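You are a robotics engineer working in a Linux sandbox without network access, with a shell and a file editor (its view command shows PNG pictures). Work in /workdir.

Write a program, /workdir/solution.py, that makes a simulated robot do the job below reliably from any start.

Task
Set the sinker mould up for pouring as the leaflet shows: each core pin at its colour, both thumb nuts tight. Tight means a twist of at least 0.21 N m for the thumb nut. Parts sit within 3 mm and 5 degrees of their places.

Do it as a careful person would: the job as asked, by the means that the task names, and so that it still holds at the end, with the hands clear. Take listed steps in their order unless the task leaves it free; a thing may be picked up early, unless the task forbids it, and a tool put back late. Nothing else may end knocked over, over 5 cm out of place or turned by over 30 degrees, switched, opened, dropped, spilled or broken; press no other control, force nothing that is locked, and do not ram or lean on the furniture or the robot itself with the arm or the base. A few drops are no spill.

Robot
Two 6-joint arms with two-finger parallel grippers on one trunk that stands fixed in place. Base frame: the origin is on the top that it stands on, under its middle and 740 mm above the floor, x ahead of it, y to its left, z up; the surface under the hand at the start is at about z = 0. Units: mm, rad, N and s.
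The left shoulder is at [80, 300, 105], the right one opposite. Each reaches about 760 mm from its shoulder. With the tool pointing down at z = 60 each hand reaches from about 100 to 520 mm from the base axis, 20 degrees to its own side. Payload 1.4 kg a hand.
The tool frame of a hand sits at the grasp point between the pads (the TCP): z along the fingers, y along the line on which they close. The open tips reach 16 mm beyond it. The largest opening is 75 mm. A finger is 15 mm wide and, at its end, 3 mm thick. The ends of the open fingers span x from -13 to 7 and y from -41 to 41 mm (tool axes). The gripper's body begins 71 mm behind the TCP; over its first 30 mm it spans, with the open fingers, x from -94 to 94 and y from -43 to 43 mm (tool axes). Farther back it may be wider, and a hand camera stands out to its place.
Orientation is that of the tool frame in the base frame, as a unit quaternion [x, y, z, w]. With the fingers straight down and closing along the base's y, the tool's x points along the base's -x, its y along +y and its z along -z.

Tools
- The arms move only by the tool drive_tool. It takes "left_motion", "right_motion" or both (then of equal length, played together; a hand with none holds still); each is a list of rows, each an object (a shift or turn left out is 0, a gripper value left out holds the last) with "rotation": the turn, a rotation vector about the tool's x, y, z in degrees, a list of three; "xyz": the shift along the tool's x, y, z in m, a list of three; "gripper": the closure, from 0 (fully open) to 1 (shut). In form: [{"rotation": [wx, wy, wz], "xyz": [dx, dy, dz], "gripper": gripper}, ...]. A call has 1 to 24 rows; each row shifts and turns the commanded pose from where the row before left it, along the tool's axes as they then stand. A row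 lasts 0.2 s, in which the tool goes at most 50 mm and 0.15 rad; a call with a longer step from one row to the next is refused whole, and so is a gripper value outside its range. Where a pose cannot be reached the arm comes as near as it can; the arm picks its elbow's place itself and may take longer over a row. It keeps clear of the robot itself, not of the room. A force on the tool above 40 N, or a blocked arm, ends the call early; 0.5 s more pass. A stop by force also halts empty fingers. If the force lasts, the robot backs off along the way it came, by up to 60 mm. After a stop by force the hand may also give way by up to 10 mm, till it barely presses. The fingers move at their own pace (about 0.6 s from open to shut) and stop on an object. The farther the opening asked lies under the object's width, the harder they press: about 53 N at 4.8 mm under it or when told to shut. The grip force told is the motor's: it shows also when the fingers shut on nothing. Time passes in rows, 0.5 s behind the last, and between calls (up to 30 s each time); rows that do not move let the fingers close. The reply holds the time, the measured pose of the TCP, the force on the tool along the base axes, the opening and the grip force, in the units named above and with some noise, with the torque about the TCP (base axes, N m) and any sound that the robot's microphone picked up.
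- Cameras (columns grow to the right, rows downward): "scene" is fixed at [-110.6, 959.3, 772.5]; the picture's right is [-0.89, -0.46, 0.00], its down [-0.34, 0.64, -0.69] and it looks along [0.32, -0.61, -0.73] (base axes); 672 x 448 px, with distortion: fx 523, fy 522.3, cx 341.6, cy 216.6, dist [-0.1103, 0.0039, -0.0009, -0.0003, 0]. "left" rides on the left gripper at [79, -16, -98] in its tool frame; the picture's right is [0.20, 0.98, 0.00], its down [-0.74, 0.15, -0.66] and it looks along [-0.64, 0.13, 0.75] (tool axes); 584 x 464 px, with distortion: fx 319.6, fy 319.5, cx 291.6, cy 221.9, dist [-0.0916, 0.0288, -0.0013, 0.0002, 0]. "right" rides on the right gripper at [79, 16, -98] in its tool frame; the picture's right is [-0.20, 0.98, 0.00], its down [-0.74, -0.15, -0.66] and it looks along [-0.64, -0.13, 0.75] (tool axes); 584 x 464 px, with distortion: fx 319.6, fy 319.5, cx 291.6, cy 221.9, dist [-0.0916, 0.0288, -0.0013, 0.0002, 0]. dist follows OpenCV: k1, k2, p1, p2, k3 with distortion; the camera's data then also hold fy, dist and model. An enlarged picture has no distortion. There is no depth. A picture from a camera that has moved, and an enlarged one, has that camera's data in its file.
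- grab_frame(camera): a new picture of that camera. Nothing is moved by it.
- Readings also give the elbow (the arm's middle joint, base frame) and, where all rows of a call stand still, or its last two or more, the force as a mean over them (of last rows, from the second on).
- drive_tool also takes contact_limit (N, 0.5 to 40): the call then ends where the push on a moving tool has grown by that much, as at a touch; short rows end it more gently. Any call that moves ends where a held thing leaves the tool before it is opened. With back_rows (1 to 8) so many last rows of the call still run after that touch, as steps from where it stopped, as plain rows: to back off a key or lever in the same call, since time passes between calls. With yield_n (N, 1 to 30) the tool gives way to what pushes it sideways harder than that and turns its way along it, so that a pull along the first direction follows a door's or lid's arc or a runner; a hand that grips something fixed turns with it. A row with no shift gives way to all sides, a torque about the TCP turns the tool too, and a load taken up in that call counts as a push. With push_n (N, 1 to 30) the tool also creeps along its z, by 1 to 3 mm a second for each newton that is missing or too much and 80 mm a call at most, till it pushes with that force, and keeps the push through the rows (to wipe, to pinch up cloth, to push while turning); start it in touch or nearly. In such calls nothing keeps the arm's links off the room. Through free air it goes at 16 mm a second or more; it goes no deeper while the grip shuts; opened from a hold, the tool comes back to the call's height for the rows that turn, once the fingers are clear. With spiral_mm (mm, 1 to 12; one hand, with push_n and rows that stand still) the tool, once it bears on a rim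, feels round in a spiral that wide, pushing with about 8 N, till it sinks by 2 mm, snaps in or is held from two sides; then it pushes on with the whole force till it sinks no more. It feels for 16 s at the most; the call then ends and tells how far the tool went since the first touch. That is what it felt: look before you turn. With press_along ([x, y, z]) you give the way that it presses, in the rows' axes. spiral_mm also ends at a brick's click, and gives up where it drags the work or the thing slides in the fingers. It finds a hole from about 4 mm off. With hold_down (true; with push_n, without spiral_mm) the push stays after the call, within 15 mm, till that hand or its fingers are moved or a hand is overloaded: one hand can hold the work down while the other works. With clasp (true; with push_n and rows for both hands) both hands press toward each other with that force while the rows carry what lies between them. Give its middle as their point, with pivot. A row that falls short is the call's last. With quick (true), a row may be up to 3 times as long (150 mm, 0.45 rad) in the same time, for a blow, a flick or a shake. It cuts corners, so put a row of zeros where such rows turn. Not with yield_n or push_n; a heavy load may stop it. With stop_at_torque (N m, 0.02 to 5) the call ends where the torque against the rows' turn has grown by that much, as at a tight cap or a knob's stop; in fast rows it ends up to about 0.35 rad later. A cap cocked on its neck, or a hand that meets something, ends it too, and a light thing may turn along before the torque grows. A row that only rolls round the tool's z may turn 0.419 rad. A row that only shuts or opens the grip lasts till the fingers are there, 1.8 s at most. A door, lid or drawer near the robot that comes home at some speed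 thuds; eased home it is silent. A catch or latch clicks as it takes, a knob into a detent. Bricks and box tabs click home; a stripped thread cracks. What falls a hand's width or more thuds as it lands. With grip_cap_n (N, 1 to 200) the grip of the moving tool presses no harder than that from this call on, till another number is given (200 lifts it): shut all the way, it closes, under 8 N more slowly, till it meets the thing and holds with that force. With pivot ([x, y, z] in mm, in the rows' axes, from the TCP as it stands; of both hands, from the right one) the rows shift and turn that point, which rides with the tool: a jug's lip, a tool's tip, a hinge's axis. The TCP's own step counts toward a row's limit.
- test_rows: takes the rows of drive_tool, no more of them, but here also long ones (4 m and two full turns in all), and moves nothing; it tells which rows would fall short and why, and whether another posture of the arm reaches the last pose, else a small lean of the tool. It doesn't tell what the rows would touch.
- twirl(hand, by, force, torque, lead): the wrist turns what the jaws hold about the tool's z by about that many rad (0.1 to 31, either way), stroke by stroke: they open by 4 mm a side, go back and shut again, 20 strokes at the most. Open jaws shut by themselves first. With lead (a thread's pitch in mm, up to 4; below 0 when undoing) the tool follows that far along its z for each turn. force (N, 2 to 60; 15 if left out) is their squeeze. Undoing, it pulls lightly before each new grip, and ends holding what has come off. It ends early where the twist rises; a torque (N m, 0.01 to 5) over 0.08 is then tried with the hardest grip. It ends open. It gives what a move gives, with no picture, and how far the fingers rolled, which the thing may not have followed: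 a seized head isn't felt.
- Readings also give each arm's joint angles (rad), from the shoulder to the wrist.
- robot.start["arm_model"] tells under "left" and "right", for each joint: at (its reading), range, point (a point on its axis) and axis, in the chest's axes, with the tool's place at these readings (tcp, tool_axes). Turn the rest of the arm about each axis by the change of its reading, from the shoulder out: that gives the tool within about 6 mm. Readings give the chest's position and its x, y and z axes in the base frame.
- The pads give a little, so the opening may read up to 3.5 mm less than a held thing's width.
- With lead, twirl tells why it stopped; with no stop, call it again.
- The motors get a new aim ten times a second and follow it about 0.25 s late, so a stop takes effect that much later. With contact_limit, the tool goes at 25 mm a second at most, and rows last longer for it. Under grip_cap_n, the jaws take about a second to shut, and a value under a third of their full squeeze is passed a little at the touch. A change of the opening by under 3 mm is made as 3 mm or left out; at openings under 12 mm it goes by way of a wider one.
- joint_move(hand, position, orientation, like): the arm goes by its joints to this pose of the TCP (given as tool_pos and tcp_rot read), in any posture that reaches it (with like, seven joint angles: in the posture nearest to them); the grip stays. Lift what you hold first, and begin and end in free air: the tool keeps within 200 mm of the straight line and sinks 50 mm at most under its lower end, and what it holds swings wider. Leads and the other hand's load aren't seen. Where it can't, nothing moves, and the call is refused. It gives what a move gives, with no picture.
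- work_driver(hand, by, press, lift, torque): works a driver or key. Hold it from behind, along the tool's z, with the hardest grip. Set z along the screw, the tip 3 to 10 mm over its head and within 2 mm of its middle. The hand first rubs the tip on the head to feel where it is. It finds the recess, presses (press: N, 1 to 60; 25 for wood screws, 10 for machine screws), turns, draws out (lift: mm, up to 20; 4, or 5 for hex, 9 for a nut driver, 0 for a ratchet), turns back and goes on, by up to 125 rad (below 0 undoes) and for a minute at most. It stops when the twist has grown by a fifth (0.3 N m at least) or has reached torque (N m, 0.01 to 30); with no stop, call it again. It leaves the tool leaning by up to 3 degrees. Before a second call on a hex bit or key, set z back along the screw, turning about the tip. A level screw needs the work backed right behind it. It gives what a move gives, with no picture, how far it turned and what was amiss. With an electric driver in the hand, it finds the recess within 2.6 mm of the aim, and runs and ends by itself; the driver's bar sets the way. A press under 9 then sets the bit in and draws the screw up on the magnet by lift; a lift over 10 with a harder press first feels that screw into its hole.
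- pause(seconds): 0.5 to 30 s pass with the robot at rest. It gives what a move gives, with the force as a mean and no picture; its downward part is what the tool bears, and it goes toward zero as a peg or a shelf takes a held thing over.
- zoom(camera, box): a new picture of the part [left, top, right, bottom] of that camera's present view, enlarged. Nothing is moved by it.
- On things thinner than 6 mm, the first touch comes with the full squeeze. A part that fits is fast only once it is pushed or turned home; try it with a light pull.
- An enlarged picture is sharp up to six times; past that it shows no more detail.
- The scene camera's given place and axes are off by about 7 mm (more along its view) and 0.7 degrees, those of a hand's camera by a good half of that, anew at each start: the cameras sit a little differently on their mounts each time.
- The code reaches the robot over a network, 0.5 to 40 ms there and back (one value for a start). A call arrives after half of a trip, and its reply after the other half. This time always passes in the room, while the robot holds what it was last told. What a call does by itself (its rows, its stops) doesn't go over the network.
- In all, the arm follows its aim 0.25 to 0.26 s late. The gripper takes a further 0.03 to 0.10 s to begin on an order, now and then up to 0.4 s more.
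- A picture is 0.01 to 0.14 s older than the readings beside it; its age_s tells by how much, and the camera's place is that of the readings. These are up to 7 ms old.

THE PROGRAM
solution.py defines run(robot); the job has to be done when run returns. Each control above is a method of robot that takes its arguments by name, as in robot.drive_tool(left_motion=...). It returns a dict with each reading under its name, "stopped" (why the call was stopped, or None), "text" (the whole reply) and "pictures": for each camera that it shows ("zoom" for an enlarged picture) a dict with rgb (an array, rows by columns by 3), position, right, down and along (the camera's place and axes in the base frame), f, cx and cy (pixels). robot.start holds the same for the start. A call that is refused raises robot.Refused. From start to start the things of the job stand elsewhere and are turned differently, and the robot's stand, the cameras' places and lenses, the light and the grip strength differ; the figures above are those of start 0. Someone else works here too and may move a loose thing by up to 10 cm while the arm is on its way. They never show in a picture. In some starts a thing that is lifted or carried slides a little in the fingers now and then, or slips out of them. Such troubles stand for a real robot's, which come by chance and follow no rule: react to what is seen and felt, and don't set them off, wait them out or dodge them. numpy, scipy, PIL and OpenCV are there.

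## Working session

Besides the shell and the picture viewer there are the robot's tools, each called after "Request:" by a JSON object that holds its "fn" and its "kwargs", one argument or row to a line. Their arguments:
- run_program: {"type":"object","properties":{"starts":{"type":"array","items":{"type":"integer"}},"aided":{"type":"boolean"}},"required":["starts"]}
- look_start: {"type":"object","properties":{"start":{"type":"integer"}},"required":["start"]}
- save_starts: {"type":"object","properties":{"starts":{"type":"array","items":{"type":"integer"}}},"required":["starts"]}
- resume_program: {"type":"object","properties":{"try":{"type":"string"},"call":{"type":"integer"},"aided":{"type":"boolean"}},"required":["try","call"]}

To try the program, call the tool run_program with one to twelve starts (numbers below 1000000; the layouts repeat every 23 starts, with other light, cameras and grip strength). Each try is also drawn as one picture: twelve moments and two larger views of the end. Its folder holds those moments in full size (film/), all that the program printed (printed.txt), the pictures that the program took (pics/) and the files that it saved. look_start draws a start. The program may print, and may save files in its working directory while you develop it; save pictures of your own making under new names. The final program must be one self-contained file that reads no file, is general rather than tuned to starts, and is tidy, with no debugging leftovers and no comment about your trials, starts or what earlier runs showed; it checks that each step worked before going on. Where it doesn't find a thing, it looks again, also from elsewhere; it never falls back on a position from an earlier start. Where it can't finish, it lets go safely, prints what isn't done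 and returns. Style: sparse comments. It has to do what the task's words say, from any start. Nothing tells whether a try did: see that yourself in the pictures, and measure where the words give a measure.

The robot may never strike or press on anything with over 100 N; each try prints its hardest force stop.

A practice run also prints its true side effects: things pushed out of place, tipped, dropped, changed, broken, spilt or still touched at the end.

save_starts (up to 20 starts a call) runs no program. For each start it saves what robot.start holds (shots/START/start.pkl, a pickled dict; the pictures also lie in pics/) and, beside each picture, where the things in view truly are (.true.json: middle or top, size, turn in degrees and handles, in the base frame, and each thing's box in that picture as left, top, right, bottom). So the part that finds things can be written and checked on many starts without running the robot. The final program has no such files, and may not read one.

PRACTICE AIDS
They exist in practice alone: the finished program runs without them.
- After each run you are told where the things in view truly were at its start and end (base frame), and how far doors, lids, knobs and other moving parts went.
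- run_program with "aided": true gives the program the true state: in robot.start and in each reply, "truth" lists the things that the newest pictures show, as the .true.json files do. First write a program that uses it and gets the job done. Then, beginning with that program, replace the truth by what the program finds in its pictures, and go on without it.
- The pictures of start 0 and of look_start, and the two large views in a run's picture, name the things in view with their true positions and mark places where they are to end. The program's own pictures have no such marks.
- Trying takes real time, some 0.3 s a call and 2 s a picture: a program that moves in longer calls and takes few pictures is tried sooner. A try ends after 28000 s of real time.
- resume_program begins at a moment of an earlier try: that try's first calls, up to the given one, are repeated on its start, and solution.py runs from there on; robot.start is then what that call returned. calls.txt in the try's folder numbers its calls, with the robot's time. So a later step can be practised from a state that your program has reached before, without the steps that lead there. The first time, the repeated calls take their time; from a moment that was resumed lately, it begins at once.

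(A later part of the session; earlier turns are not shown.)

```bash
cd /workdir && cat src/80_job.py
```

```text
# ---------------------------------------------------------------- the job

# Steps along and across the camera's view, which is least sure of depth.
TAPS = sorted(1.2 * np.array(list(product(range(3, -4, -1), (-1, 0, 1), [0]))), key=lambda p: norm(p * (1, 1.8, 1)))
SHAFT = np.array([(0, 0, 22), (0, 0, 70)])
NUT = KINDS['nut'].grasp
TIGHT, FIRM = 0.45, 0.34  # N m as read, of which the joints' friction takes up to 0.1


def in_groove(T, place, within=(1.3, 2.3, 3.5)):
    """Whether a pin at T, in the mould's frame, lies in its place."""
    off = apply(T, SHAFT) - apply(place, SHAFT)
    return np.all(abs(off) < within)


def excess(T, slot):
    """How far a part at T, in the mould's frame, stands over its place."""
    return Thing(slot.name, T).span[:, 2].max() - slot.span[:, 2].max()


def seated(T, slot):
    if slot.name in COLOURS:
        return in_groove(T, slot.T)
    return excess(T, slot) < {'dowel': 1.4, 'top': 1.8, 'spacer': 3, 'nut': 2.2}[slot.name]


def nearest(arm, arc):
    return np.argmin([abs(q[5] - arm.q[5]) for q in arc])


def leaflet(colours):
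    """The places of each step's parts, in the mould's frame."""
    return {'dowels': [Thing('dowel', shift(*hole, 27)) for hole in HOLES],
            'core pins': [Thing(colour, lying((0, 1, 0), (x, -45, PARTING))) for colour, x in zip(colours, GROOVES)],
            'top half': [Thing('top', shift(0, 0, 34))],
            'spacers': [Thing('spacer', shift(*stud, 47)) for stud in STUDS],
            'thumb nuts': [Thing('nut', shift(*stud, 59.5)) for stud in STUDS]}


class Job(Carrier):
    def __init__(self, robot):
        super().__init__(robot)
        self.steps = leaflet(COLOURS)

    def survey(self):
        for arm in self.arms:
            self.rest(arm)
        self.find_mould()
        self.calibrate(min(self.arms, key=lambda arm: norm(arm.foot[:3, 3] - apply(self.mould.T, (-60, 0, 0)))))
        self.search(self.work_area(), PARTS + BOARDS, 6)
        self.world.surveyed = True
        self.steps = leaflet(self.read_marks())

    def read_marks(self):
        """The colours of the marks, in the order of the grooves."""
        spots = [apply(self.mould.T, frame(x - 6, x + 6, -71, -68, 8.4, 2)[:, :3]) for x in GROOVES]
        arm, votes = self.ready[0], np.zeros((3, 3))
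        for _ in range(6):
            view = self.hide_things(self.eyes.close(arm.name, np.vstack(spots), 40), self.world.named(*COLOURS))
            for i, points in enumerate(spots):
                if view.sees(points).mean() > 0.4:
                    votes[i] += [has_tint(view.shade(points), colour) for colour in COLOURS]
            *_, second, best = sorted((votes[range(3), order].sum(), order) for order in permutations(range(3)))
            if best[0] > second[0] and (votes[range(3), best[1]] > 0).sum() > 1:
                return [COLOURS[i] for i in best[1]]
            self.rest(self.other(arm))
            self.go_to_best(arm, lambda finder: finder.sees(np.vstack(spots)).all()
                            * unit(finder.eye - spots[1][0]) @ self.mould.T[:3, :3] @ (0, -0.4, 1))
        raise Trouble('the colour marks cannot be read')

    def mould_here(self, arm):
        """The mould's pose by this arm's readings in its present posture."""
        if arm.load:
            arm.load.T = arm.tool() @ arm.hold
        view = self.eyes.wide(arm.name)
        seen = self.see_mould(view, 0.3)
        if seen and seen.score > 0.7 and not arm.load and not self.shut:
            self.sight(view, seen)
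            return arm.camera() @ inv(view.T) @ seen.T
        return seen.T if seen else self.mould.T

    def line_up(self, arm, place, height):
        """Brings the load to that height over its place; gives the tool's pose at the place."""
        self.see_load(arm)
        for turn in range(3):
            tool = self.mould_here(arm) @ place @ inv(arm.hold)
            miss = apply(arm.tool(), toe(arm)) - apply(tool, toe(arm)) - height * UP
            if turn and norm(miss * (1, 1, 0.3)) < 0.6:
                break
            arm.settle(shift(0, 0, height) @ tool, toe(arm), 0.6)
        return tool

    def pass_catch(self, arm, tool, height):
        """Lowers the load past that height; taps round the place where it catches."""
        for i, tap in enumerate(TAPS):
            aside = shift(*rz(heading(arm.camera()[:3, 2])) @ tap)
            goal = shift(0, 0, height - 5.5) @ aside @ tool
            if i:
                arm.glide(shift(0, 0, 9) @ goal, toe(arm), 0.1)
                arm.settle(shift(0, 0, 9) @ goal, toe(arm), 0.6)
            miss = arm.glide(goal, toe(arm), 0.08)[2]
            if arm.load.name == 'dowel':
                passed = arm.press(goal, toe(arm), 9 + i / 3)[2] < miss - 0.5
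            else:
                passed = miss < 2
            if passed:
                return aside @ tool
        raise Trouble(f'the {arm.load.name} does not go in')

    def press_in(self, arm, slot, tool):
        """Presses a dowel into its hole, and sees that it has not just slid in the fingers."""
        if arm.press(tool, toe(arm), 15)[2] > 0.5:
            arm.press(tool, toe(arm), 21)
        arm.relax()
        T = self.see_placed(arm, arm.load, slot)
        arm.hold = inv(arm.tool()) @ arm.load.T
        if excess(T, slot) > 6:
            raise Trouble('the dowel does not go in')

    def bed_pin(self, arm, place):
        for _ in range(5):
            arm.glide(self.line_up(arm, place, 4.5), toe(arm), 0.05, 0.015, press=1.5)
            self.see_load(arm)
            if in_groove(inv(self.mould_here(arm)) @ arm.load.T, place, (0.8, 1.4, 3.2)):
                return

    def insert(self, arm, slot, place):
        name, catches = slot.name, slot.kind.catches
        if name in COLOURS:
            self.bed_pin(arm, place)
            return
        tool = self.line_up(arm, place, catches[0] + 3)
        for height in catches:
            tool = self.pass_catch(arm, tool, height)
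        if name == 'nut':
            self.start_thread(arm, tool @ arm.hold)
        elif name == 'dowel':
            self.press_in(arm, slot, tool)
        elif not any(arm.press(tool, toe(arm), force)[2] < 4.5 for force in (5, 9)):
            raise Trouble(f'the {name} does not go down')

    def arc(self, arm, T, hold, least=4):
        """The longest run of postures that turn a nut at T clockwise."""
        room = self.room(arm, [t for t in self.world.named('nut', 'spacer') if norm(t.at - T[:3, 3]) < 40], 1)
        runs = [[]]
        for spin in np.arange(0, -11, -0.12):
            q = arm.joints(T @ pose(rz(spin)) @ inv(hold))
            if q is not None and abs(q[5]) < 1.9 and room.at(q, 48) > 10:
                runs[-1].append(q)
            else:
                runs.append([])
        arc = max(runs, key=len)
        if len(arc) < least:
            raise Trouble('there is no room to turn the nut')
        return arc

    def turner(self, arm, slot):
        """Brings the other arm to a nut if this one has too short a stroke there; gives the arm."""
        def stroke(arm):
            return len(self.arc(arm, self.mould.T @ slot.T, NUT.hold, 0))

        if stroke(arm) < 18:
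            self.rest(arm)
            arm = max(self.arms, key=stroke)
            self.calibrate(arm)
            self.look_over(arm, [slot])
        return arm

    def turn_to(self, arm, arc, index, pace):
        here = nearest(arm, arc)
        arm.follow([arc[i] for i in np.linspace(here, index, abs(here - index) + 1).round().astype(int)], pace)

    def start_thread(self, arm, T):
        arc = self.arc(arm, shift(0, 0, 7) @ T, arm.hold)
        arm.grip(0, grip_cap_n=12)
        arm.follow(arc[nearest(arm, arc):], 0.6, press=3)

    def set_in(self, arm, slot):
        """Inserts the load and lets it go. What has caught or fallen there is left for a look."""
        try:
            goal = self.hover(arm, self.mould.T @ slot.T, slot.kind.catches[0] + 12)
            with self.attempt(goal @ inv(arm.hold)):
                self.insert(arm, slot, inv(self.mould.T) @ goal)
        except Trouble:
            arm.regain()
            off = between(self.mould.T @ slot.T, arm.tool() @ arm.hold)
            depth = slot.kind.catches[0] - off[2]
            caught = depth > {'dowel': 10, 'nut': 4}.get(slot.name, np.inf)
            if norm(off[:2]) > 10 or depth < -8 or holding(arm) and not caught:
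                raise
        self.let_go(arm, 9)

    def see_placed(self, arm, thing, slot):
        """Looks at a part that should be at its place; gives its pose in the mould's frame."""
        mould = self.mould_here(arm)
        if slot.name in COLOURS:
            expected, doubt, turns = mould @ slot.T, spread(3, 0.6, 0.02, 0.05), (-0.06, -0.03, 0, 0.03, 0.06)
        else:
            expected, doubt, turns = mould @ shift(0, 0, 2) @ slot.T, spread(0.4, 5, 0.005, 0.005), (0,)
        view = self.view_of(arm.name, Thing(slot.name, expected), 14)
        seen = locate(view, slot.name, expected, doubt, 7, turns, dowel_head if slot.name == 'dowel' else None)
        T = inv(mould) @ seen.T
        least = 0.62 if slot.name == 'dowel' and not arm.load else 0.45
        if seen.score < least or norm((T[:3, 3] - slot.at)[:2]) > 2.5 or excess(T, slot) < -2.5:
            raise Trouble(f'the {slot.name} is not at its place')
        thing.T = seen.T
        return T

    def look_over(self, arm, slots):
        """Goes to another posture from which the hand sees these places well."""
        points = apply(self.mould.T, np.vstack([slot.span for slot in slots]))
        self.go_to_best(arm, lambda finder: finder.sees(points).all() * finder.scale(points).min()
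                        * finder.sees(apply(self.mould.T, MOULD_SPAN)).mean())

    def push_home(self, arm, thing, force):
        """Presses on a dowel's head with the shut fingertips."""
        end = (1, 0, TIP)
        head = shift(*apply(thing.T, (0, 0, 14)))
        _, tool = best_tool(self.room(arm, [thing], 1), 'dowel', head, Grasp(0, end, play=0))
        if tool is None:
            raise Trouble('there is no way to press on the dowel')
        self.go(arm, above(arm, tool, 30), 0, 1)
        arm.settle(shift(0, 0, 4) @ tool, end, 0.7)
        arm.glide(shift(0, 0, -2) @ tool, end, 0.05, 0.01)
        arm.press(shift(0, 0, -2) @ tool, end, force)
        self.rise(arm, 35)
        arm.grip(thing.kind.grasp.opening)

    def stroke(self, arm, arc):
        """Turns a nut along the arc with a grip that can slip; tells whether it ran freely."""
        self.turn_to(arm, arc, 0, 0.9)
        arm.grip(0, grip_cap_n=16)
        ran = False
        with suppress(Trouble):
            arm.follow(arc, 0.7, press=1.5, stop_at_torque=0.12)
            arm.relax()
            ran = True
        arm.grip(NUT.opening)
        if arm.drift > 300:
            arm.regain()
        return ran

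    def wring(self, arm, arc):
        """Twists a nut with the full grip; gives the twist that it has borne."""
        index = max(0, len(arc) // 2 - 3)
        self.turn_to(arm, arc, index, 0.9)
        arm.settle(arm.tool(arc[index]), NUT.pinch, 1.)
        arm.grip(0, grip_cap_n=10)
        arm.grip(0, grip_cap_n=200)
        arm.relax()
        start, turn, twists = arm.tool(), 0., [0.] * 4
        while np.mean(twists[-4:]) < TIGHT and len(twists) < 60:
            turn += np.clip(TIGHT + 0.07 - arm.twist, -0.1, 0.25) / 10
            got = arm.wring(start, turn)
            twists.append(arm.twist)
            if got > min(0.7, abs(arc[-1][5] - arc[index][5]) - 0.1):
                break
        arm.relax()
        arm.grip(NUT.opening)
        return np.mean(twists[-4:])

    def tighten(self, arm, thing, slot):
        """Runs a nut down its stud stroke by stroke, and twists it tight."""
        arc = self.arc(arm, shift(*thing.at[:2], slot.at[2]), NUT.hold)
        self.go(arm, above(arm, arm.tool(arc[nearest(arm, arc)]), 35), NUT.opening, 1)
        heights = [excess(self.see_placed(arm, thing, slot), slot)]
        arc = self.arc(arm, shift(*thing.at[:2], slot.at[2]), NUT.hold)
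        arm.glide(arm.tool(arc[nearest(arm, arc)]), NUT.pinch)
        low, twists = heights[0] < 1.2, [0.]
        for _ in range(200 // len(arc) * 4):
            if low:
                twists.append(self.wring(arm, arc))
                if twists[-1] >= TIGHT or min(twists[-2:]) >= FIRM:
                    self.rise(arm, 45)
                    return
            ran = self.stroke(arm, arc)
            heights.append(excess(self.see_placed(arm, thing, slot), slot))
            low = heights[-1] < 2.2 and (not ran or heights[-2] - heights[-1] < 0.25)
        raise Trouble('the nut does not come tight')

    def finish(self, arm, thing, slot):
        """Sees that a part sits in its place; sends a dowel or a nut home."""
        there = False
        for force in (28, 34, 38, 44, 44):
            try:
                T, there = self.see_placed(arm, thing, slot), True
                if slot.name == 'nut':
                    self.tighten(arm, thing, slot)
                elif slot.name == 'dowel' and not seated(T, slot):
                    self.push_home(arm, thing, force)
                else:
                    return seated(T, slot)
                if seated(self.see_placed(arm, thing, slot), slot):
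                    return True
            except Trouble:
                self.free_hands()
            self.look_over(arm, [slot])
        if there:
            raise Impasse(f'a {slot.name} does not go home')
        self.lose(thing)
        raise Trouble(f'the {slot.name} is not at its place')

    def check_pins(self):
        """Sees that no core pin has been pushed out of its groove."""
        def stays(slot):
            with suppress(Trouble):
                return in_groove(self.see_placed(arm, copy(slot), slot), slot.T, (1.5, 2.6, 4))

        arm, slots = self.ready[0], self.steps['core pins']
        self.rest(self.other(arm))
        for _ in range(3):
            self.look_over(arm, slots)
            slots = [slot for slot in slots if not stays(slot)]
            if not slots:
                return
        for slot in slots:
            for thing in (slot, *self.world.named(slot.name)):
                thing.placed = False
        raise Trouble('a core pin has left its groove')

    def confirm(self, arm, thing, slot):
        if slot.name == 'nut':
            arm = self.turner(arm, slot)
        if not self.finish(arm, thing, slot):
            raise Trouble(f'the {slot.name} does not sit right')
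        thing.T, thing.placed, slot.placed = self.mould.T @ slot.T, True, True
        self.world.thin_out(slot.name)

    def uncover(self):
        """Takes off a top half that lies on the mould but not in its place."""
        if not self.world.named('top'):
            self.look_for('top')
        for top in self.world.loose('top'):
            if top.at[2] > 13 and norm(top.at - self.mould.at) < 130:
                self.put_aside(self.fetch([Thing('top', inv(self.mould.T) @ top.T)])[0])

    def install(self, slots):
        """Puts a part in one of these places."""
        self.uncover()
        if slots[0].name == 'top':
            self.check_pins()
        arm, slot = self.fetch(slots)
        thing = arm.load
        self.set_in(arm, slot)
        self.confirm(arm, thing, slot)

    def undone(self):
        return [step for step, slots in self.steps.items() if not all(slot.placed for slot in slots)]

    def assemble(self):
        mishaps = []
        while undone := self.undone():
            try:
                self.install([slot for slot in self.steps[undone[0]] if not slot.placed])
            except Trouble as trouble:
                mishaps.append((undone[0], str(trouble)))
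                if mishaps.count(mishaps[-1]) > 5 or len(mishaps) > 30:
                    raise
                self.free_hands()
                if any(arm.load for arm in self.arms):
                    raise

    def work(self):
        try:
            self.survey()
            self.assemble()
            print('The mould is set up.')
        except (Trouble, Impasse) as reason:
            print(f'Not done: {", ".join(self.undone())} ({reason}).')
            self.free_hands()
        for arm in self.arms:
            self.rest(arm)


def run(robot):
    Job(robot).work()
```

```bash
cd /workdir && cat src/50_eyes.py
```

```text
# ---------------------------------------------------------------- looking

SPOTS = GRID[20:86:2, ::2].reshape(-1, 3)  # where parts are looked for
MOULD_SPAN = np.array([(x, y, z) for x in (-85, 0, 85) for y, z in ((-72, 8), (27, 26))], float)


class Eyes:
    def __init__(self, robot, rig):
        self.robot, self.rig = robot, rig
        self.lenses = robot.start['pictures']
        self.woods = {camera: [] for camera in self.lenses}
        for camera, picture in self.lenses.items():
            self.note_wood(self.view(camera, picture))

    def note_wood(self, view):
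        uv = view.project(SPOTS[abs(SPOTS[:, 1]) < 550])
        uv = uv[view.shows(uv)]
        woods = self.woods[view.camera]
        if len(uv) > 60:
            shade = shades(sample(view.rgb, uv))
            woods.append(np.median(shade[shade[:, 1] < np.percentile(shade[:, 1], 15) + 0.12], 0))
        view.wood = np.median(woods, 0)

    def view(self, camera, picture, q=None):
        q = self.rig.arms[camera].q if camera in SIDES and q is None else q
        view = View(picture, self.rig.camera(camera, q), camera, q)
        if self.woods[camera]:
            view.wood = np.median(self.woods[camera], 0)
        for arm in self.rig.arms.values():
            own = arm.name == camera
            frames = arm.frames(q if own else arm.q)
            for body in hand_bodies(arm.width, own):
                view.hide(apply(frames[-1], body), 1.5 if own else 12)
            for ball in arm_balls(frames):
                view.hide(np.array([ball[:3], ball[:3]]), ball[3])
        view.hide(POLE[:, :3], 25)
        return view

    def wide(self, camera):
        view = self.view(camera, self.robot.grab_frame(camera=camera)['pictures'][camera])
        self.note_wood(view)
        return view

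    def finder(self, camera, q=None):
        """The camera's field of view, without taking a picture."""
        return self.view(camera, self.lenses[camera], q)

    def zoom(self, finder, middle, times):
        size = np.ceil(finder.size / np.clip(times, 1.05, 6))
        corner = np.round(np.clip(middle - size / 2, 0, finder.size - size))
        reply = self.robot.zoom(camera=finder.camera, box=[int(v) for v in (*corner, *corner + size)])
        return self.view(finder.camera, reply['pictures']['zoom'])

    def close(self, camera, points, margin):
        """An enlarged view of these points and a margin round them."""
        finder = self.finder(camera)
        uv, rim = finder.project(points), margin * finder.scale(points.mean(0))
        low, high = (np.clip(v, 0, finder.size) for v in (uv.min(0) - rim, uv.max(0) + rim))
        return self.zoom(finder, (low + high) / 2, (finder.size / (high - low + 1)).min())

    def tiles(self, wide, weights):
        """Enlarged views that cover the weighted spots, the likeliest first."""
        weights = weights * wide.sees(SPOTS)
        if not weights.any():
            return
        times = np.clip(1.8 / np.average(wide.scale(SPOTS), weights=weights), 1.5, 6)
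        half, uv = wide.size / times / 2, wide.project(SPOTS)
        ticks = [np.linspace(h, s - h, int(np.ceil((times - 1) / step)) + 1)
                 for h, s, step in zip(half, wide.size, (0.85, 0.8))]
        tiles = [(weights[np.all(abs(uv - middle) < 0.85 * half, 1)].sum(), middle) for middle in product(*ticks)]
        for gain, middle in sorted(tiles, reverse=True):
            if gain > 0.015 * weights.sum():
                yield self.zoom(wide, np.array(middle), times)


def lookouts(arm):
    """Postures from which the hand's camera looks down on the table."""
    low, high = [-2., -0.8, 0.5, 0.7, 0.55, -1.95], [2., 0.9, 2.4, 1.48, 2.59, 1.95]
    postures = np.random.default_rng(0).uniform(low, high, (8000, 6))
    postures[::2, 3] = high[3]
    return [q for q in postures if 110 < arm.tool(q)[2, 3] < 380
            and arm.camera(q)[2, :3] @ (0, -0.3, 0.95) < -0.68]


class Scout:
    """Moves the arms through free air, calibrates them and finds things."""

    def __init__(self, robot):
        self.robot = robot
        self.rig, self.world = Rig(robot), World()
        self.eyes = Eyes(robot, self.rig)
        self.arms = list(self.rig.arms.values())
        self.lookouts = {arm: lookouts(arm) for arm in self.arms}
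        self.feet = {arm: Thing('foot', arm.base) for arm in self.arms}
        self.world.things += self.feet.values()
        self.ready = []
        self.mould = None
        self.spilt = False  # whether a part has been let fall

    @property
    def shut(self):
        return any(top.placed for top in self.world.named('top'))

    def other(self, arm):
        return self.arms[arm is self.arms[0]]

    def room(self, arm, skip=(), slack=0.):
        return Room(self.world, arm, self.other(arm), skip, slack)

    def margin(self, arm):
        return 18 if arm in self.ready else 32

    def go(self, arm, q, width=None, slack=0.):
        for room in (self.room(arm, slack=more) for more in SLACKS if more >= slack):
            path = route(room, q, max(arm.width, width or 0), self.margin(arm))
            # Only an arm that stands where the map shows no room may take it less strictly.
            if path or room.at(arm.q, arm.width) > 0:
                break
        if path is None:
            raise Trouble('no clear way')
        if arm.drift > 200:
            arm.jump(raised(arm, arm.q, arm.tool()[2, 3] + 8))
        arm.follow(path, 0.5 if arm.load else 0.75, width)
        if abs(arm.q - q).max() > 0.12:
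            arm.drift = np.inf
            raise Trouble('the arm fell short')

    def go_to_best(self, arm, gain):
        """Goes to the lookout whose view gains most; tells whether there was one."""
        def rating(q, view):
            view.T, view.q, way = arm.camera(q), q, abs(q - arm.q).max()
            return gain(view) * (way > 0.15) / (1 + 0.12 * way)

        finder, room = self.eyes.finder(arm.name), self.room(arm)
        rated = sorted(((rating(q, finder), q) for q in self.lookouts[arm]), key=lambda r: -r[0])
        clear = (q for worth, q in rated if worth > 0 and room.at(q, arm.width) > self.margin(arm))
        for q in sorted(islice(clear, 15), key=lambda q: -rating(q, self.eyes.finder(arm.name, q)))[:5]:
            with suppress(Trouble):
                self.go(arm, q)
                return True
        return False

    def rest(self, arm):
        """Folds an arm up out of the way."""
        for swing in (-1., -0.5, 0., 0.2):
            q = np.r_[swing, FOLDED[1:]]
            if abs(arm.q - q).max() < 0.12:
                return
            if swing > 0 or self.room(arm).at(q, arm.width) > self.margin(arm):
                with suppress(Trouble):
                    self.go(arm, q)
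                    return

    def hide_things(self, view, things, margin=2.):
        view = view.copy()
        for thing in things:
            for box in thing.kind.solids:
                view.hide(apply(thing.T, hull(box)), margin)
        return view

    def view_of(self, camera, thing, margin):
        """An enlarged view of a thing, that knows what may stand in front of it."""
        view, arm = self.eyes.close(camera, thing.span, margin), self.rig.arms.get(camera)
        balls = carry(thing.T, balls_of(thing.kind))
        for fixture, box in self.world.fixtures(thing):
            if np.all(beside(apply(inv(fixture.T), balls[:, :3]), box) > balls[:, 3] + 1):
                view.screen(fixture.T, box)
        if arm and arm.load and thing.name in ROUND:
            view.paint(view.open, thing.span, 3, 1)
            for box in fingertips(arm.width):
                view.screen(arm.tool(), box)
        return view

    def see_mould(self, view, least=0.55):
        """The mould as it lies in this view; or None."""
        doubt = 2 * self.rig.doubt(view.camera, view.q, self.mould.at)
        reach, turn = 2.5 * np.sqrt(np.linalg.eigvalsh(doubt[:3, :3])[2]), 2 * np.sqrt(doubt[5, 5])
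        view = self.hide_things(view, [t for t in self.world.named(*PARTS) if t.name != 'top' or not t.placed])
        seen = locate(view, 'mould', self.mould.T, doubt, max(reach, 4),
                      np.arange(-(turn // 0.025), turn / 0.025) * 0.025, shut_mould if self.shut else open_mould)
        return seen if seen.score > least else None

    def sight(self, view, seen):
        if seen:
            self.rig.sight(view, seen)
            self.mould.T = self.rig.mould
            for arm, foot in self.feet.items():
                foot.T = arm.base

    def find_mould(self):
        cameras = ['scene']
        for y, arm in product((250, 50, 400, 150, 0), self.arms):
            for camera in cameras:
                found = find_large(self.eyes.wide(camera), 'mould', SPOTS)
                if found and found.score > 0.47:
                    view = self.eyes.close(camera, apply(found.T, MOULD_SPAN), 50)
                    found = locate(view, 'mould', found.T, spread(20, 20, 0.05, 0.1), 10, (-0.03, 0, 0.03))
                    if found.score > 0.6:
                        self.mould = Thing('mould', found.T, placed=True)
                        self.world.things.append(self.mould)
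                        self.sight(view, found)
                        return
            spots = SPOTS[norm(SPOTS - (280, y * arm.side, 0)) < 170]
            self.go_to_best(arm, lambda finder: finder.sees(spots).mean() ** 4)
            cameras = [arm.name, 'scene']
        raise Trouble('the mould is not to be seen')

    def calibrate(self, arm):
        """Looks at the mould from the postures that tell most about the arm's errors."""
        def gain(finder):
            if not finder.sees(apply(self.mould.T, MOULD_SPAN)).all() or any(
                    abs(finder.q - q).max() < 0.35 for q in visited):
                return 0
            blur = spread(0.3, 0.3, 0.002, 0.001) * (norm(finder.eye - self.mould.at) / 250) ** 4
            H, noise = self.rig.influence(arm.name, finder.q, self.mould.at)
            return np.linalg.slogdet(np.eye(6) + np.linalg.solve(noise + blur, H @ self.rig.cov @ H.T))[1]

        visited = []
        for _ in range(16):
            if self.rig.count(arm.name) >= 7:
                self.ready += [arm] * (arm not in self.ready)
                return
            if not self.rig.count('scene') or not visited:
                self.map(self.scene())
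            self.rest(self.other(arm))
            if not self.go_to_best(arm, gain):
                unknown = GRID[(self.world.height > 100) & (norm(GRID - self.mould.at) < 400)][::5]
                self.go_to_best(arm, lambda finder: finder.sees(unknown[unknown[:, 0] < 420]).sum())
            view = self.eyes.wide(arm.name)
            seen = self.see_mould(view)
            if seen and all(abs(arm.q - q).max() > 0.2 for q in visited):
                close = self.eyes.close(arm.name, apply(seen.T, MOULD_SPAN), 30)
                self.sight(close, self.see_mould(close))
                view.T = arm.camera()
            if self.rig.count(arm.name):
                self.map(view)
            visited.append(arm.q)
        raise Trouble(f'the {arm.name} hand does not see the mould')

    def scene(self):
        """A view from the fixed camera, once that has seen the mould; or None."""
        if not self.rig.count('scene'):
            view = self.eyes.close('scene', apply(self.mould.T, MOULD_SPAN), 60)
            seen = self.see_mould(view)
            if not seen:
                return None
            self.sight(view, seen)
        return self.eyes.wide('scene')

    def unmasked(self, view, name):
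        """The view without the things that could be taken for one of that name."""
        view = self.hide_things(view, self.world.named(*{'top', 'stand', 'foot'} - {name}))
        if name in ('top', *BOARDS):
            return self.hide_things(view, self.world.named(*{'mould', 'peg board'} - {name}), 0)
        _, block, _, *posts = self.mould.kind.solids
        for box in (block, *posts):
            view.hide(apply(self.mould.T, hull(box)), 1)
        return self.hide_things(view, [thing for thing in self.world.named(*PARTS) if thing.placed])

    def examine(self, camera, guess, reach):
        """A close look at a loose part; gives it as seen, resting on what is under it."""
        name = guess.name
        view = self.view_of(camera, guess, reach + 8)
        poses, turns, tilt = [shift(*guess.at)], np.arange(-0.12, 0.13, 0.02), 0.006
        axis = unit(guess.T[:3, 2] * (1, 1, 0))
        if name in COLOURS:
            poses = [lying(way * axis + slope * UP, guess.at) for way in (1, -1) for slope in (-0.12, 0.02, 0.16)]
            tilt = 0.08
        elif name == 'top' and guess.at[2] > 13:
            poses, tilt = [guess.T, guess.T @ pose(rz(np.pi))], 0.08
        elif name == 'top':
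            poses = [pose(rz(heading(guess.T[:, 0]) + turn), guess.at) for turn in (0, np.pi)]
        elif guess.upright:
            poses, turns = poses + [pose(DOWN, guess.at)] * (name == 'nut'), (0,)
        else:
            poses = [lying(way * axis, guess.at) for way in (1, -1)]
        # A nut that lies hub up fits the upright shape too, but not the other way round.
        seen = max((locate(view, name, T, spread(15, 6, tilt, 0.01 + np.ptp(turns)), reach, turns) for T in poses),
                   key=lambda thing: thing.score * (1.5 if thing.T[2, 2] < -0.8 else 1))
        seen = self.rested(view, seen, guess, tilt)
        if name in COLOURS:
            seen = self.rested(view, pitched(view, seen, self.world.levels(seen.at)), guess, 0.01)
        seen.score *= looks_right(view, name, seen.T)
        return seen

    def rested(self, view, seen, guess, tilt):
        """The part moved along the line of sight onto what is under it."""
        grazing = norm(view.eye - seen.at) < 200 and not view.steep(seen.at, 0.6)
        sink = 2 if grazing or seen.name == 'top' else 0.05
        levels = self.world.levels(seen.at, guess) + self.world.levels(apply(seen.T, (0, 0, 20)), guess)
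        drop = min((seen.underside - z for z in levels), key=abs)
        if abs(drop) > 2 + sink + 8 / view.scale(seen.at) + 2 * np.sqrt(seen.cov[2, 2]):
            drop = min(0, seen.underside)
        spot = view.at_height(view.project(seen.at), seen.at[2] - drop)
        return locate(view, seen.name, pose(seen.T[:3, :3], spot), spread(5, sink, tilt, 0.05), 1) if drop else seen

    def rivals(self, found):
        if found.name in BOARDS:
            return [t for t in self.world.named('mould', *BOARDS) if norm(t.at - found.at) < 90]
        return [t for t in self.world.named(*PARTS)
                if norm((t.at - found.at)[:2]) < (22 if t.name == found.name else 14)]

    def note(self, found):
        """Takes a find for a loose thing, unless a better one is in its place."""
        rivals = self.rivals(found)
        if found.plain and not any(t.placed or t.score > found.score for t in rivals):
            self.world.forget(*rivals)
            self.world.things.append(found)
            self.world.thin_out(found.name)

    def refit_boards(self, view):
        for board in self.world.named(*BOARDS):
            if view.sees(apply(board.T, board.kind.outline[:, :3])).mean() > 0.3:
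                seen = locate(self.unmasked(view, board.name), board.name, board.T, spread(5, 0.1, 0.001, 0.03),
                              15, np.arange(-0.04, 0.05, 0.02), board.kind.shape)
                if seen.score > 0.6:
                    board.T = seen.T

    def map(self, view):
        """Notes the large things in a wide view, and the free room."""
        if view is None:
            return
        if view.camera in SIDES:
            self.refit_boards(view)
        for name in ('top', *BOARDS):
            if not any(t.placed or t.score > 0.78 for t in self.world.named(name)):
                found = find_large(self.unmasked(view, name), name, SPOTS)
                if found and found.plain:
                    spot = view.at_height(view.project(found.at), found.kind.rest)
                    self.note(Thing(name, pose(rz(heading(found.T[:, 0])), spot), found.score))
        if self.spilt and not any(t.placed or t.score > 0.7 for t in self.world.named('top')):
            if found := find_leaning_top(view, SPOTS[norm(SPOTS - self.mould.at) < 200]):
                self.note(found)
        self.world.carve(view)

    def fallen(self, view):
        """Parts that lie on the block or on its top half."""
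        level = PARTING + 16 * self.shut
        view = self.hide_things(view, [thing for thing in self.world.named(*ROUND, *COLOURS) if thing.placed])
        for at in STUDS:
            view.hide(apply(self.mould.T, hull(post(4, level, STUD_TOP, at))), 1)
        view.T = shift(0, 0, -level) @ view.T
        found = [replace(thing, T=shift(0, 0, level) @ thing.T)
                 for thing in find_small(view, apply(self.mould.T, TOP_RIM[:, :3] * (1, 0.5, 0)))]
        return [thing for thing in found if max(self.world.levels(thing.at)) > level - 1]

    def scan(self, view, names):
        clear = self.unmasked(view, '')
        finds = find_small(clear, SPOTS) + (self.fallen(view) if self.spilt else [])
        if names in (['spacer'], ['nut']):
            finds += find_on_rim(clear, *names)
        for found in sorted(finds, key=lambda t: -t.score):
            known = any(t.placed or t.score > min(0.7, found.score - 0.1) for t in self.rivals(found))
            supported = max(self.world.levels(found.at)) > 0 or on_table(view, found.name, found.T)
            if found.score > found.kind.plain and supported and view.steep(found.at) and not known:
                self.note(self.examine(view.camera, found, 5))

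    def found(self, *names):
        return all(sum(t.placed or t.sure for t in self.world.named(name)) >= KINDS[name].count
                   for name in names)

    def search(self, weights, names, looks):
        """Looks the weighted spots over from one place after another till these things are found."""
        weights = weights.copy()
        for turn in range(looks):
            arm = self.ready[turn % len(self.ready)]
            self.rest(self.other(arm))
            if turn % 3 == 1:
                view = self.scene()
            else:
                likely = weights > 0.02 * weights.max()
                self.go_to_best(arm, lambda finder: weights[likely] @ finder.sees(SPOTS[likely]))
                view = self.eyes.wide(arm.name)
            if view:
                self.map(view)
                for tile in self.eyes.tiles(view, weights):
                    self.scan(tile, names)
                    if self.found(*names):
                        break
                self.world.carve(view)
                weights[view.sees(SPOTS)] *= 0.2
            if self.found(*names):
                return
```

```bash
cd /workdir && sed -n 245,268p runs/031_start112/log.txt | cut -c1-330; cat dev/log.py; cat tmp/off.py tmp/why.py; grep -n "GUARDED\|def guarded_hand" -A8 src/10_shapes.py | head -50
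```

```text
[435 580s] go left [ 89. 462.  63.] [-1.41 -0.2   2.25  1.11  1.56  0.17] err [-1.4 -1.2 -0.5]
[436 580s] examine left spacer[ 90.9 463.    5. ] z[-0.  0.  1.] s0.91 -> spacer[ 89.5 464.7   5. ] z[ 0.   -0.01  1.  ] s0.90
[438 584s]   glide z 35.03 miss [0.22 0.09 0.21] ()  F [-0.6, -1.6, 0.5]
[439 584s] examine left spacer[ 89.5 464.7   5. ] z[ 0.   -0.01  1.  ] s0.91 -> spacer[ 89.4 465.2   5. ] z[-0. -0.  1.] s0.88
[441 588s]   glide z 18.03 miss [ 0.26  0.38 -0.61] (0.1,)  F [-0.5, -0.3, 0.4]
[444 592s] load 0.83 w 18.80 [ 0.61  0.35 11.21] [0.001, -0.001, -1.0]
[450 601s] go left [276. 287. 114.] [ 0.04 -0.02  1.89  1.29  1.56  0.05] err [ 0.1  0.  -0.7]
[453 602s] load 0.87 w 18.80 [ 0.56  0.37 11.31] [-0.001, -0.003, -1.0]
[454 602s] see_mould left 0.75 [ 1.31 -0.7  -0.65  0.17 -0.29 -0.29]
[456 606s]   glide z 87.42 miss [ 0.2   0.81 -0.63] ()  F [-0.2, 0.8, 0.8]
[458 610s]   glide z 87.42 miss [0.45 0.13 0.27] ()  F [0.1, -0.4, -0.2]
[459 610s] see_mould left 0.77 [ 1.16 -0.36 -0.57  0.17 -0.26 -0.13]
[461 614s]   glide z 79.00 miss [-0.15 -0.29  0.04] (0.08,)  F [0.9, 0.2, -1.0]
[463 618s]   glide z 62.00 miss [-0.69 -0.15  0.08] (0.08,)  F [0.4, 0.4, -0.2]
[465 623s]   press z 57.50 miss [-0.13  0.6   1.55] 5 F [-0.4, -0.7, 0.5]
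[470 628s] see_mould left 0.77 [ 0.9  -0.2  -0.41  0.11 -0.29 -0.06]
[471 628s] placed spacer 0.77 [-0.   -0.    1.34 -0.02  0.07 -0.  ]
[471 628s] DONE
[471 628s] ===== ['spacer']
[471 628s] plan spacer[ 85.7 177.3   5. ] z[-0.01  0.    1.  ] s0.90 [-72.  -6.  47.] left 11.62 slack 0 grasp [  0. -30.  18.   0.] z [-0.24  0.43 -0.87] q [1.19 0.25 2.23 1.19 1.49 0.14] stop None
[472 628s] TEST_ROWS left hand would fall short: row 18 (row 18: the arm would meet the robot's body; short by 4.0 mm and 0.017 rad; no clear posture reaches the last pose from here; it does with the tool turned by [-0.07
[472 628s] TROUBLE in go the arm would meet the robot
[472 628s] TROUBLE in install the arm would meet the robot
[472 628s] MISHAP free_hands


# ================================================================ development only
import pickle, time, traceback, functools
np.set_printoptions(precision=2, suppress=True, linewidth=200)
LOG = None; T0 = time.time(); CALLS = []; PICS = []; TRUTH = {}; STATE = {'clock': 0, 'n': 0}
def log(*a):
    global LOG
    if LOG is None: LOG = open('log.txt', 'w')
    print(f"[{STATE['n']} {STATE['clock']:.0f}s]", *[f'{x:.2f}' if isinstance(x, (float, np.floating)) else x for x in a], file=LOG, flush=True)
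class Rec:
    def __init__(s, robot): s.r = robot; s.start = robot.start; s.Refused = robot.Refused
    def __getattr__(s, name):
        def f(**k):
            STATE['n'] += 1
            if name == 'test_rows':
                r = s.r.test_rows(**k)
                if 'every row' not in r['text']: log('TEST_ROWS', r['text'][:200])
                return r
            try: r = getattr(s.r, name)(**k)
            except s.Refused as e:
                log('REFUSED', name, str(e)[:300]); raise
            STATE['clock'] = r.get('clock', STATE['clock']); STATE['last'] = r
            odd = [l for l in r.get('text', '').split('\n') if 'sound' in l.lower() or 'heard' in l.lower()]
            if odd: log('SOUND', odd)
            if r.get('stopped'): log('STOPPED', name, r['stopped'])
            CALLS.append((STATE['n'], name, k, {a: b for a, b in r.items() if a != 'pictures'}))
            return r
        return f
_take = Eyes.view
def take(self, camera, picture, q=None):
    v = _take(self, camera, picture, q); v.n = STATE['n']
    if picture is self.lenses[camera]: return v
    PICS.append(dict(n=v.n, camera=camera, T=v.T.copy(), wood=v.wood, q={a.name: a.q.copy() for a in self.rig.arms.values()},
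                     width={a.name: a.width for a in self.rig.arms.values()}, errors=self.rig.errors.copy()))
    return v
Eyes.view = take
def extra(job): pass
def show(t):
    return 'None' if t is None else f"{t.name}{t.at.round(1)} z{t.T[:3,2].round(2)} s{t.score:.2f}"
def after(cls, name, fn):
    old = getattr(cls, name)
    def new(self, *a, **k):
        try: r = old(self, *a, **k)
        except Trouble as e:
            log('TROUBLE in', name, e); raise
        fn(self, r, *a, **k); return r
    setattr(cls, name, new)
after(Scout, 'see_mould', lambda s, r, v, *a: log('see_mould', v.camera, *(('None',) if r is None else (r.score, between(s.mould.T, r.T) * np.repeat([1, 57.3], 3)))))
after(Scout, 'go', lambda s, r, arm, q, *a, **k: log('go', arm.name, arm.tool()[:3, 3].round(), arm.q, 'err', between(arm.tool(q), arm.tool())[:3].round(1)))
def dump(job):
    h = np.clip(job.world.height, 0, 300) / 300 * 255
    im = cv2.resize(cv2.applyColorMap(h.astype(np.uint8), cv2.COLORMAP_TURBO), None, fx=4, fy=4, interpolation=cv2.INTER_NEAREST)
    for t in job.world.things:
        for b in t.kind.solids:
            P = (apply(t.T, hull(b))[:, :2] - GRID[0, 0, :2] + 5) * .4
            cv2.polylines(im, [cv2.convexHull(P[:, ::-1].astype(np.int32))], True, (255, 255, 255), 1)
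    cv2.imwrite('map.png', im[::-1, ::-1])
    pickle.dump(dict(calls=CALLS, pics=PICS, things=[(t.name, t.T, t.score, t.placed) for t in job.world.things], height=job.world.height, bare=job.world.bare,
                     start={k: v for k, v in job.robot.start.items() if k != 'pictures'}, errors=job.rig.errors, cov=job.rig.cov, first=job.rig.first, sightings=job.rig.sightings), open('log.pkl', 'wb'))
    log('real', time.time() - T0, 'cpu', time.process_time())
DEG = np.repeat([1, 57.3], 3)
after(Scout, 'examine', lambda s, r, c, g, reach: log('examine', c, show(g), '->', show(r)))
after(Carrier, 'choose', lambda s, r, slots: log('plan', show(r[0]), r[1].at, r[2].room.arm.name, r[2].cost, 'slack', r[2].room.slack, 'grasp', np.array([r[2].grasp.along, np.degrees(r[2].grasp.tilt), r[2].grasp.play, r[2].grasp.aside]), 'z', r[2].pick[:3, 2], 'q', r[2].room.arm.joints(r[2].pick), 'stop', None if r[2].stop is None else r[2].stop[:2, 3]))
after(Carrier, 'see_load', lambda s, r, arm, *a, **k: log('load', r.score, 'w', arm.width, arm.hold[:3, 3], arm.hold[:3, 2].round(3).tolist()))
after(Arm, 'glide', lambda s, r, T, *a, **k: log('  glide z', T[2, 3], 'miss', r, a[1:], k.get('press', ''), 'F', STATE['last'][s.name + '_wrist_force']))
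after(Arm, 'press', lambda s, r, T, p, f: log('  press z', T[2, 3], 'miss', r, f, 'F', STATE['last'][s.name + '_wrist_force']))
after(Job, 'survey', lambda s, r: [log('have', show(t)) for t in s.world.things])
after(Job, 'read_marks', lambda s, r: log('marks', r))
def before(cls, name, fn):
    old = getattr(cls, name)
    def new(self, *a, **k):
        fn(self, *a, **k); return old(self, *a, **k)
    setattr(cls, name, new)
_loc = locate
def locate(*a, **k):
    STATE['seen'] = r = _loc(*a, **k); return r
_mh = Job.mould_here
def mh(s, arm):
    STATE['mould'] = r = _mh(s, arm); return r
Job.mould_here = mh
_sp = Job.see_placed
def sp(s, arm, thing, slot):
    try: return _sp(s, arm, thing, slot)
    finally: log('placed', slot.name, STATE['seen'].score, between(slot.T, inv(STATE['mould']) @ STATE['seen'].T) * DEG)
Job.see_placed = sp
before(Job, 'install', lambda s, slots: log('=====', [t.name for t in slots]))
after(Job, 'install', lambda s, r, slots: log('DONE'))
for m in ('insert', 'tighten', 'push_home', 'put_aside'): after(Job, m, lambda *a: None)
before(Job, 'free_hands', lambda s: log('MISHAP free_hands'))
before(Job, 'lose', lambda s, t: log('LOSE', show(t)))
before(Job, 'look_for', lambda s, n: log('LOOK_FOR', n))
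before(Job, 'lay_down', lambda s, arm, p: log('LAY', arm.load.name, p[:3, 3], p[:3, 2]))
before(Job, 'push_home', lambda s, arm, t, f: log('PUSH_HOME', f))
after(Job, 'turner', lambda s, r, *a: log('turner', r.name))
before(Job, 'calibrate', lambda s, arm: log('CALIBRATE', arm.name))
after(Job, 'stroke', lambda s, r, arm, arc: log('stroke', r, len(arc), 'q6', arc[0][5], arm.q[5], arc[-1][5], 'off', arm.tool()[:3, 3] - arm.tool(arc[0])[:3, 3]))
after(Arm, 'wring', lambda s, r, *a: log('  wr', s.twist, np.degrees(heading(s.tool()[:, 0])), STATE['last'][s.name + '_wrist_force'], np.degrees(s.aim - s.q)[5]))
after(Job, 'wring', lambda s, r, *a: log('wring', r))
def run(robot):
    job = Job(Rec(robot))
    try: job.work(); extra(job)
    except Exception: log(traceback.format_exc()); print('CRASH')
    dump(job)
import glob,json,pickle,sys,time
for f in sorted(glob.glob('/workdir/src/*.py')): exec(compile(open(f).read(),f,'exec'))
np.set_printoptions(precision=2,suppress=True,linewidth=190)
def pic(f):
    p=json.load(open(f[:-4]+'.json')); p['rgb']=cv2.imread(f)[...,::-1].copy(); return p
class Run:
    def __init__(s,d):
        s.d=d; s.L=pickle.load(open(d+'/log.pkl','rb')); s.pics={p['n']:p for p in s.L['pics']}
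        fs=sorted(f for f in glob.glob(d+'/pics/*.png') if '/000_' not in f); fs.sort(key=lambda f:int(f.split('/')[-1].split('_')[0]))
        s.files=dict(zip(sorted(s.pics),fs))
        first=next(c[3] for c in s.L['calls'] if 'left_tool_pos' in c[3])
        class R: start=dict(first,pictures={c:pic(f'{d}/pics/000_{c}.png') for c in('scene','left','right')}); Refused=KeyError
        if 'start' in s.L: R.start.update(s.L['start'])
        s.robot=R(); s.rig=Rig(s.robot); s.eyes=Eyes(s.robot,s.rig); s.rig.errors[:]=s.L['errors']; [a.refit() for a in s.rig.arms.values()]; s.rig.first=s.L['first']; s.rig.cov=s.L['cov']
        s.things=[Thing(n,T,sc,None,p) for n,T,sc,p in s.L['things']]
    def view(s,n):
        p=s.pics[n]; s.rig.errors[:]=p['errors']; [a.refit() for a in s.rig.arms.values()]
        for k,a in s.rig.arms.items(): a.q=p['q'][k]; a.width=p['width'][k]
        if p['camera'] in SIDES:
            a=s.rig.arms[p['camera']]; a.mount=inv(a.tool())@p['T']@inv(nudge(a.error[12:]))
        v=s.eyes.view(p['camera'],pic(s.files[n])); v.wood=p['wood']; v.n=n; return v
    def seeing(s,P,least=0):
        out=[]
        for n,p in s.pics.items():
            j=json.load(open(s.files[n][:-4]+'.json')); c=apply(inv(p['T']),P); uv=c[:2]/c[2]*j['f']+[j['cx'],j['cy']]
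            if c[2]>0 and 60<uv[0]<520 and 60<uv[1]<400 and j['f']/c[2]>least: out.append((n,round(j['f']/c[2],1)))
        return out
def draw(v,shape,T,col=(0,255,0),im=None):
    im=v.rgb.copy() if im is None else im
    _,uv,_=v.trace(shape,T)
    for p,sh in zip(uv,v.shows(uv)):
        if abs(p).max()<5000: cv2.circle(im,tuple((p*8).round().astype(int)),8,col if sh else (255,0,255),-1,cv2.LINE_AA,3)
    return im
def save(ims,cols=3,sc=1,f='/workdir/tmp/m.png'):
    ims=[cv2.resize(i,None,fx=sc,fy=sc,interpolation=cv2.INTER_AREA) for i in ims]
    h=max(i.shape[0] for i in ims); w=max(i.shape[1] for i in ims); M=np.zeros((-(-len(ims)//cols)*h,min(cols,len(ims))*w,3),np.uint8)
    for k,i in enumerate(ims): M[k//cols*h:k//cols*h+i.shape[0],k%cols*w:k%cols*w+i.shape[1]]=i
    cv2.imwrite(f,M[...,::-1])
def joint_log(r,name='left'):
    a=r.rig.arms[name]; T=None; out=[]
    for n,c,k,rep in r.L['calls']:
        if c=='joint_move' and k['hand']==name: T=pose(Rotation.from_quat(k['orientation']).as_matrix(),k['position']); Ts=[T]
        elif c=='drive_tool' and name+'_motion' in k and T is not None:
            Ts=[]
            for w in k[name+'_motion']: T=T@pose(rot(np.radians(w['rotation'])),np.array(w['xyz'])*1000); Ts.append(T)
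        else: continue
        a.read(rep); out.append((n,np.array([solve_joints(a.side,inv(a.foot)@t) for t in Ts]),a.q.copy(),rep))
    return out
import re
def examined(d, names, least=0.0, cam=None):
    r=Run(d); out=[]
    for l in open(d+'/log.txt'):
        m=re.match(r'\[(\d+) .*examine (\w+) (\w+)\[(.*?)\] z\[(.*?)\] s(\S+) -> \w+\[(.*?)\] z\[(.*?)\] s(\S+)',l)
        if m and m[3] in names and float(m[9])>=least and (cam is None or m[2] in cam):
            f=lambda s:np.array(s.split(),float)
            mk=lambda p,z: pose(rot(np.cross(UP,unit(z))),p) if z[2]>.8 else lying(z,p)
            out.append((r,int(m[1]),m[3],mk(f(m[4]),f(m[5])),mk(f(m[7]),f(m[8])),float(m[9])))
    return out
def job_of(d):
    r=Run(d); j=Job(r.robot); L=r.L
    j.rig.errors[:]=L['errors']; [a.refit() for a in j.arms]; j.rig.first=L['first']; j.rig.cov=L['cov']; j.rig.sightings=L['sightings']
    j.world.things=r.things; j.world.height=L['height']; j.world.bare=L['bare']; j.world.surveyed=True
    j.mould=j.world.named('mould')[0]; j.ready=[a for a in j.arms if j.rig.count(a.name)>=7]
    for a in j.arms:
        for c in L['calls'][::-1]:
            if a.name+'_joint angles' in c[3]: a.read(c[3]); break
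    return j
exec(open('/workdir/tmp/off.py').read())
def parts(room,q,w):
    arm=room.arm; fr=arm.frames(q); hand=carry(fr[-1],hand_balls(round(w))); limbs=arm_balls(fr); rough=np.vstack([limbs,carry(fr[-1],ROUGH_HAND)])
    g=room.gaps(hand).min(1); i=g.argmin(); m=room.world.gaps_to_map(hand,room.slack)
    return f"things {g[i]:.1f}@{inv(room.frames[i])[:3,3].round()} map {m.min():.1f}@{hand[m.argmin()].round()} limbs {min(room.around(limbs[-4:])):.0f} other {ball_gap(rough[2:],room.balls)+15:.0f} floor {(hand[:,2]-hand[:,3]).min():.1f}"
def why(d,name,slack=12):
    j=job_of('/workdir/runs/'+d); t=j.world.loose(name)[0]; slot=[s for v in j.steps.values() for s in v if s.name==name][0]
    print(t.at,t.T[:3,2],[(a.name,a.q) for a in j.arms])
    for arm in j.arms:
        room=j.room(arm,[t],slack); g=KINDS[name].grasp
        for g in (g,replace(g,turn=np.pi) if name=='top' else replace(g,tilt=-g.tilt)):
          for lab,T,w in (('pick',t.T,g.opening),('goal',j.mould.T@slot.T,g.width+8)):
            tools=alike(name,T)@inv(g.hold); s,tool=min(((strain(arm,x),x) for x in tools),key=lambda r:r[0])
            print(arm.name,lab,round(s,1),parts(room,arm.joints(tool),w) if s<np.inf else '')
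    return j,t,slot
if __name__=='__main__' and len(sys.argv)>2: why(*sys.argv[1:])
338:GUARDED = [rods(((0, 0, 24), (-57, 0, 91), 50), ((5, 0, 75), (-88, 0, 294), 22)),
339-           rods(((0, -68, 29), (0, 68, 29), 42)), rods(((6, -8, -14), (13, 2, -8), 49)),
340-           rods(((5, 0, 18), (-20, 0, 198), 38))]
341-
342-
343-@cache
344:def guarded_hand(side, width):
345-    camera = rods(((88, -29, -110), (97, -16, -117), 11), ((2, -4, -127), (84, -14, -102), 13))
346-    body = rods(((-28, 6, -104), (-86, 0, -186), 42), ((-22, -24, -87), (-26, 24, -62), 25),
347-                ((-84, -25, -77), (-89, 31, -83), 20))
348-    finger = rods(((3, 2, 5), (3, 25, -66), 11), ((-19, -6, -20), (-77, 13, -68), 25)) + (0, width / 2, 0, 0)
349-    return np.vstack([camera * (1, side, 1, 1), body, finger, finger * (1, -1, 1, 1)])
350-
351-
```

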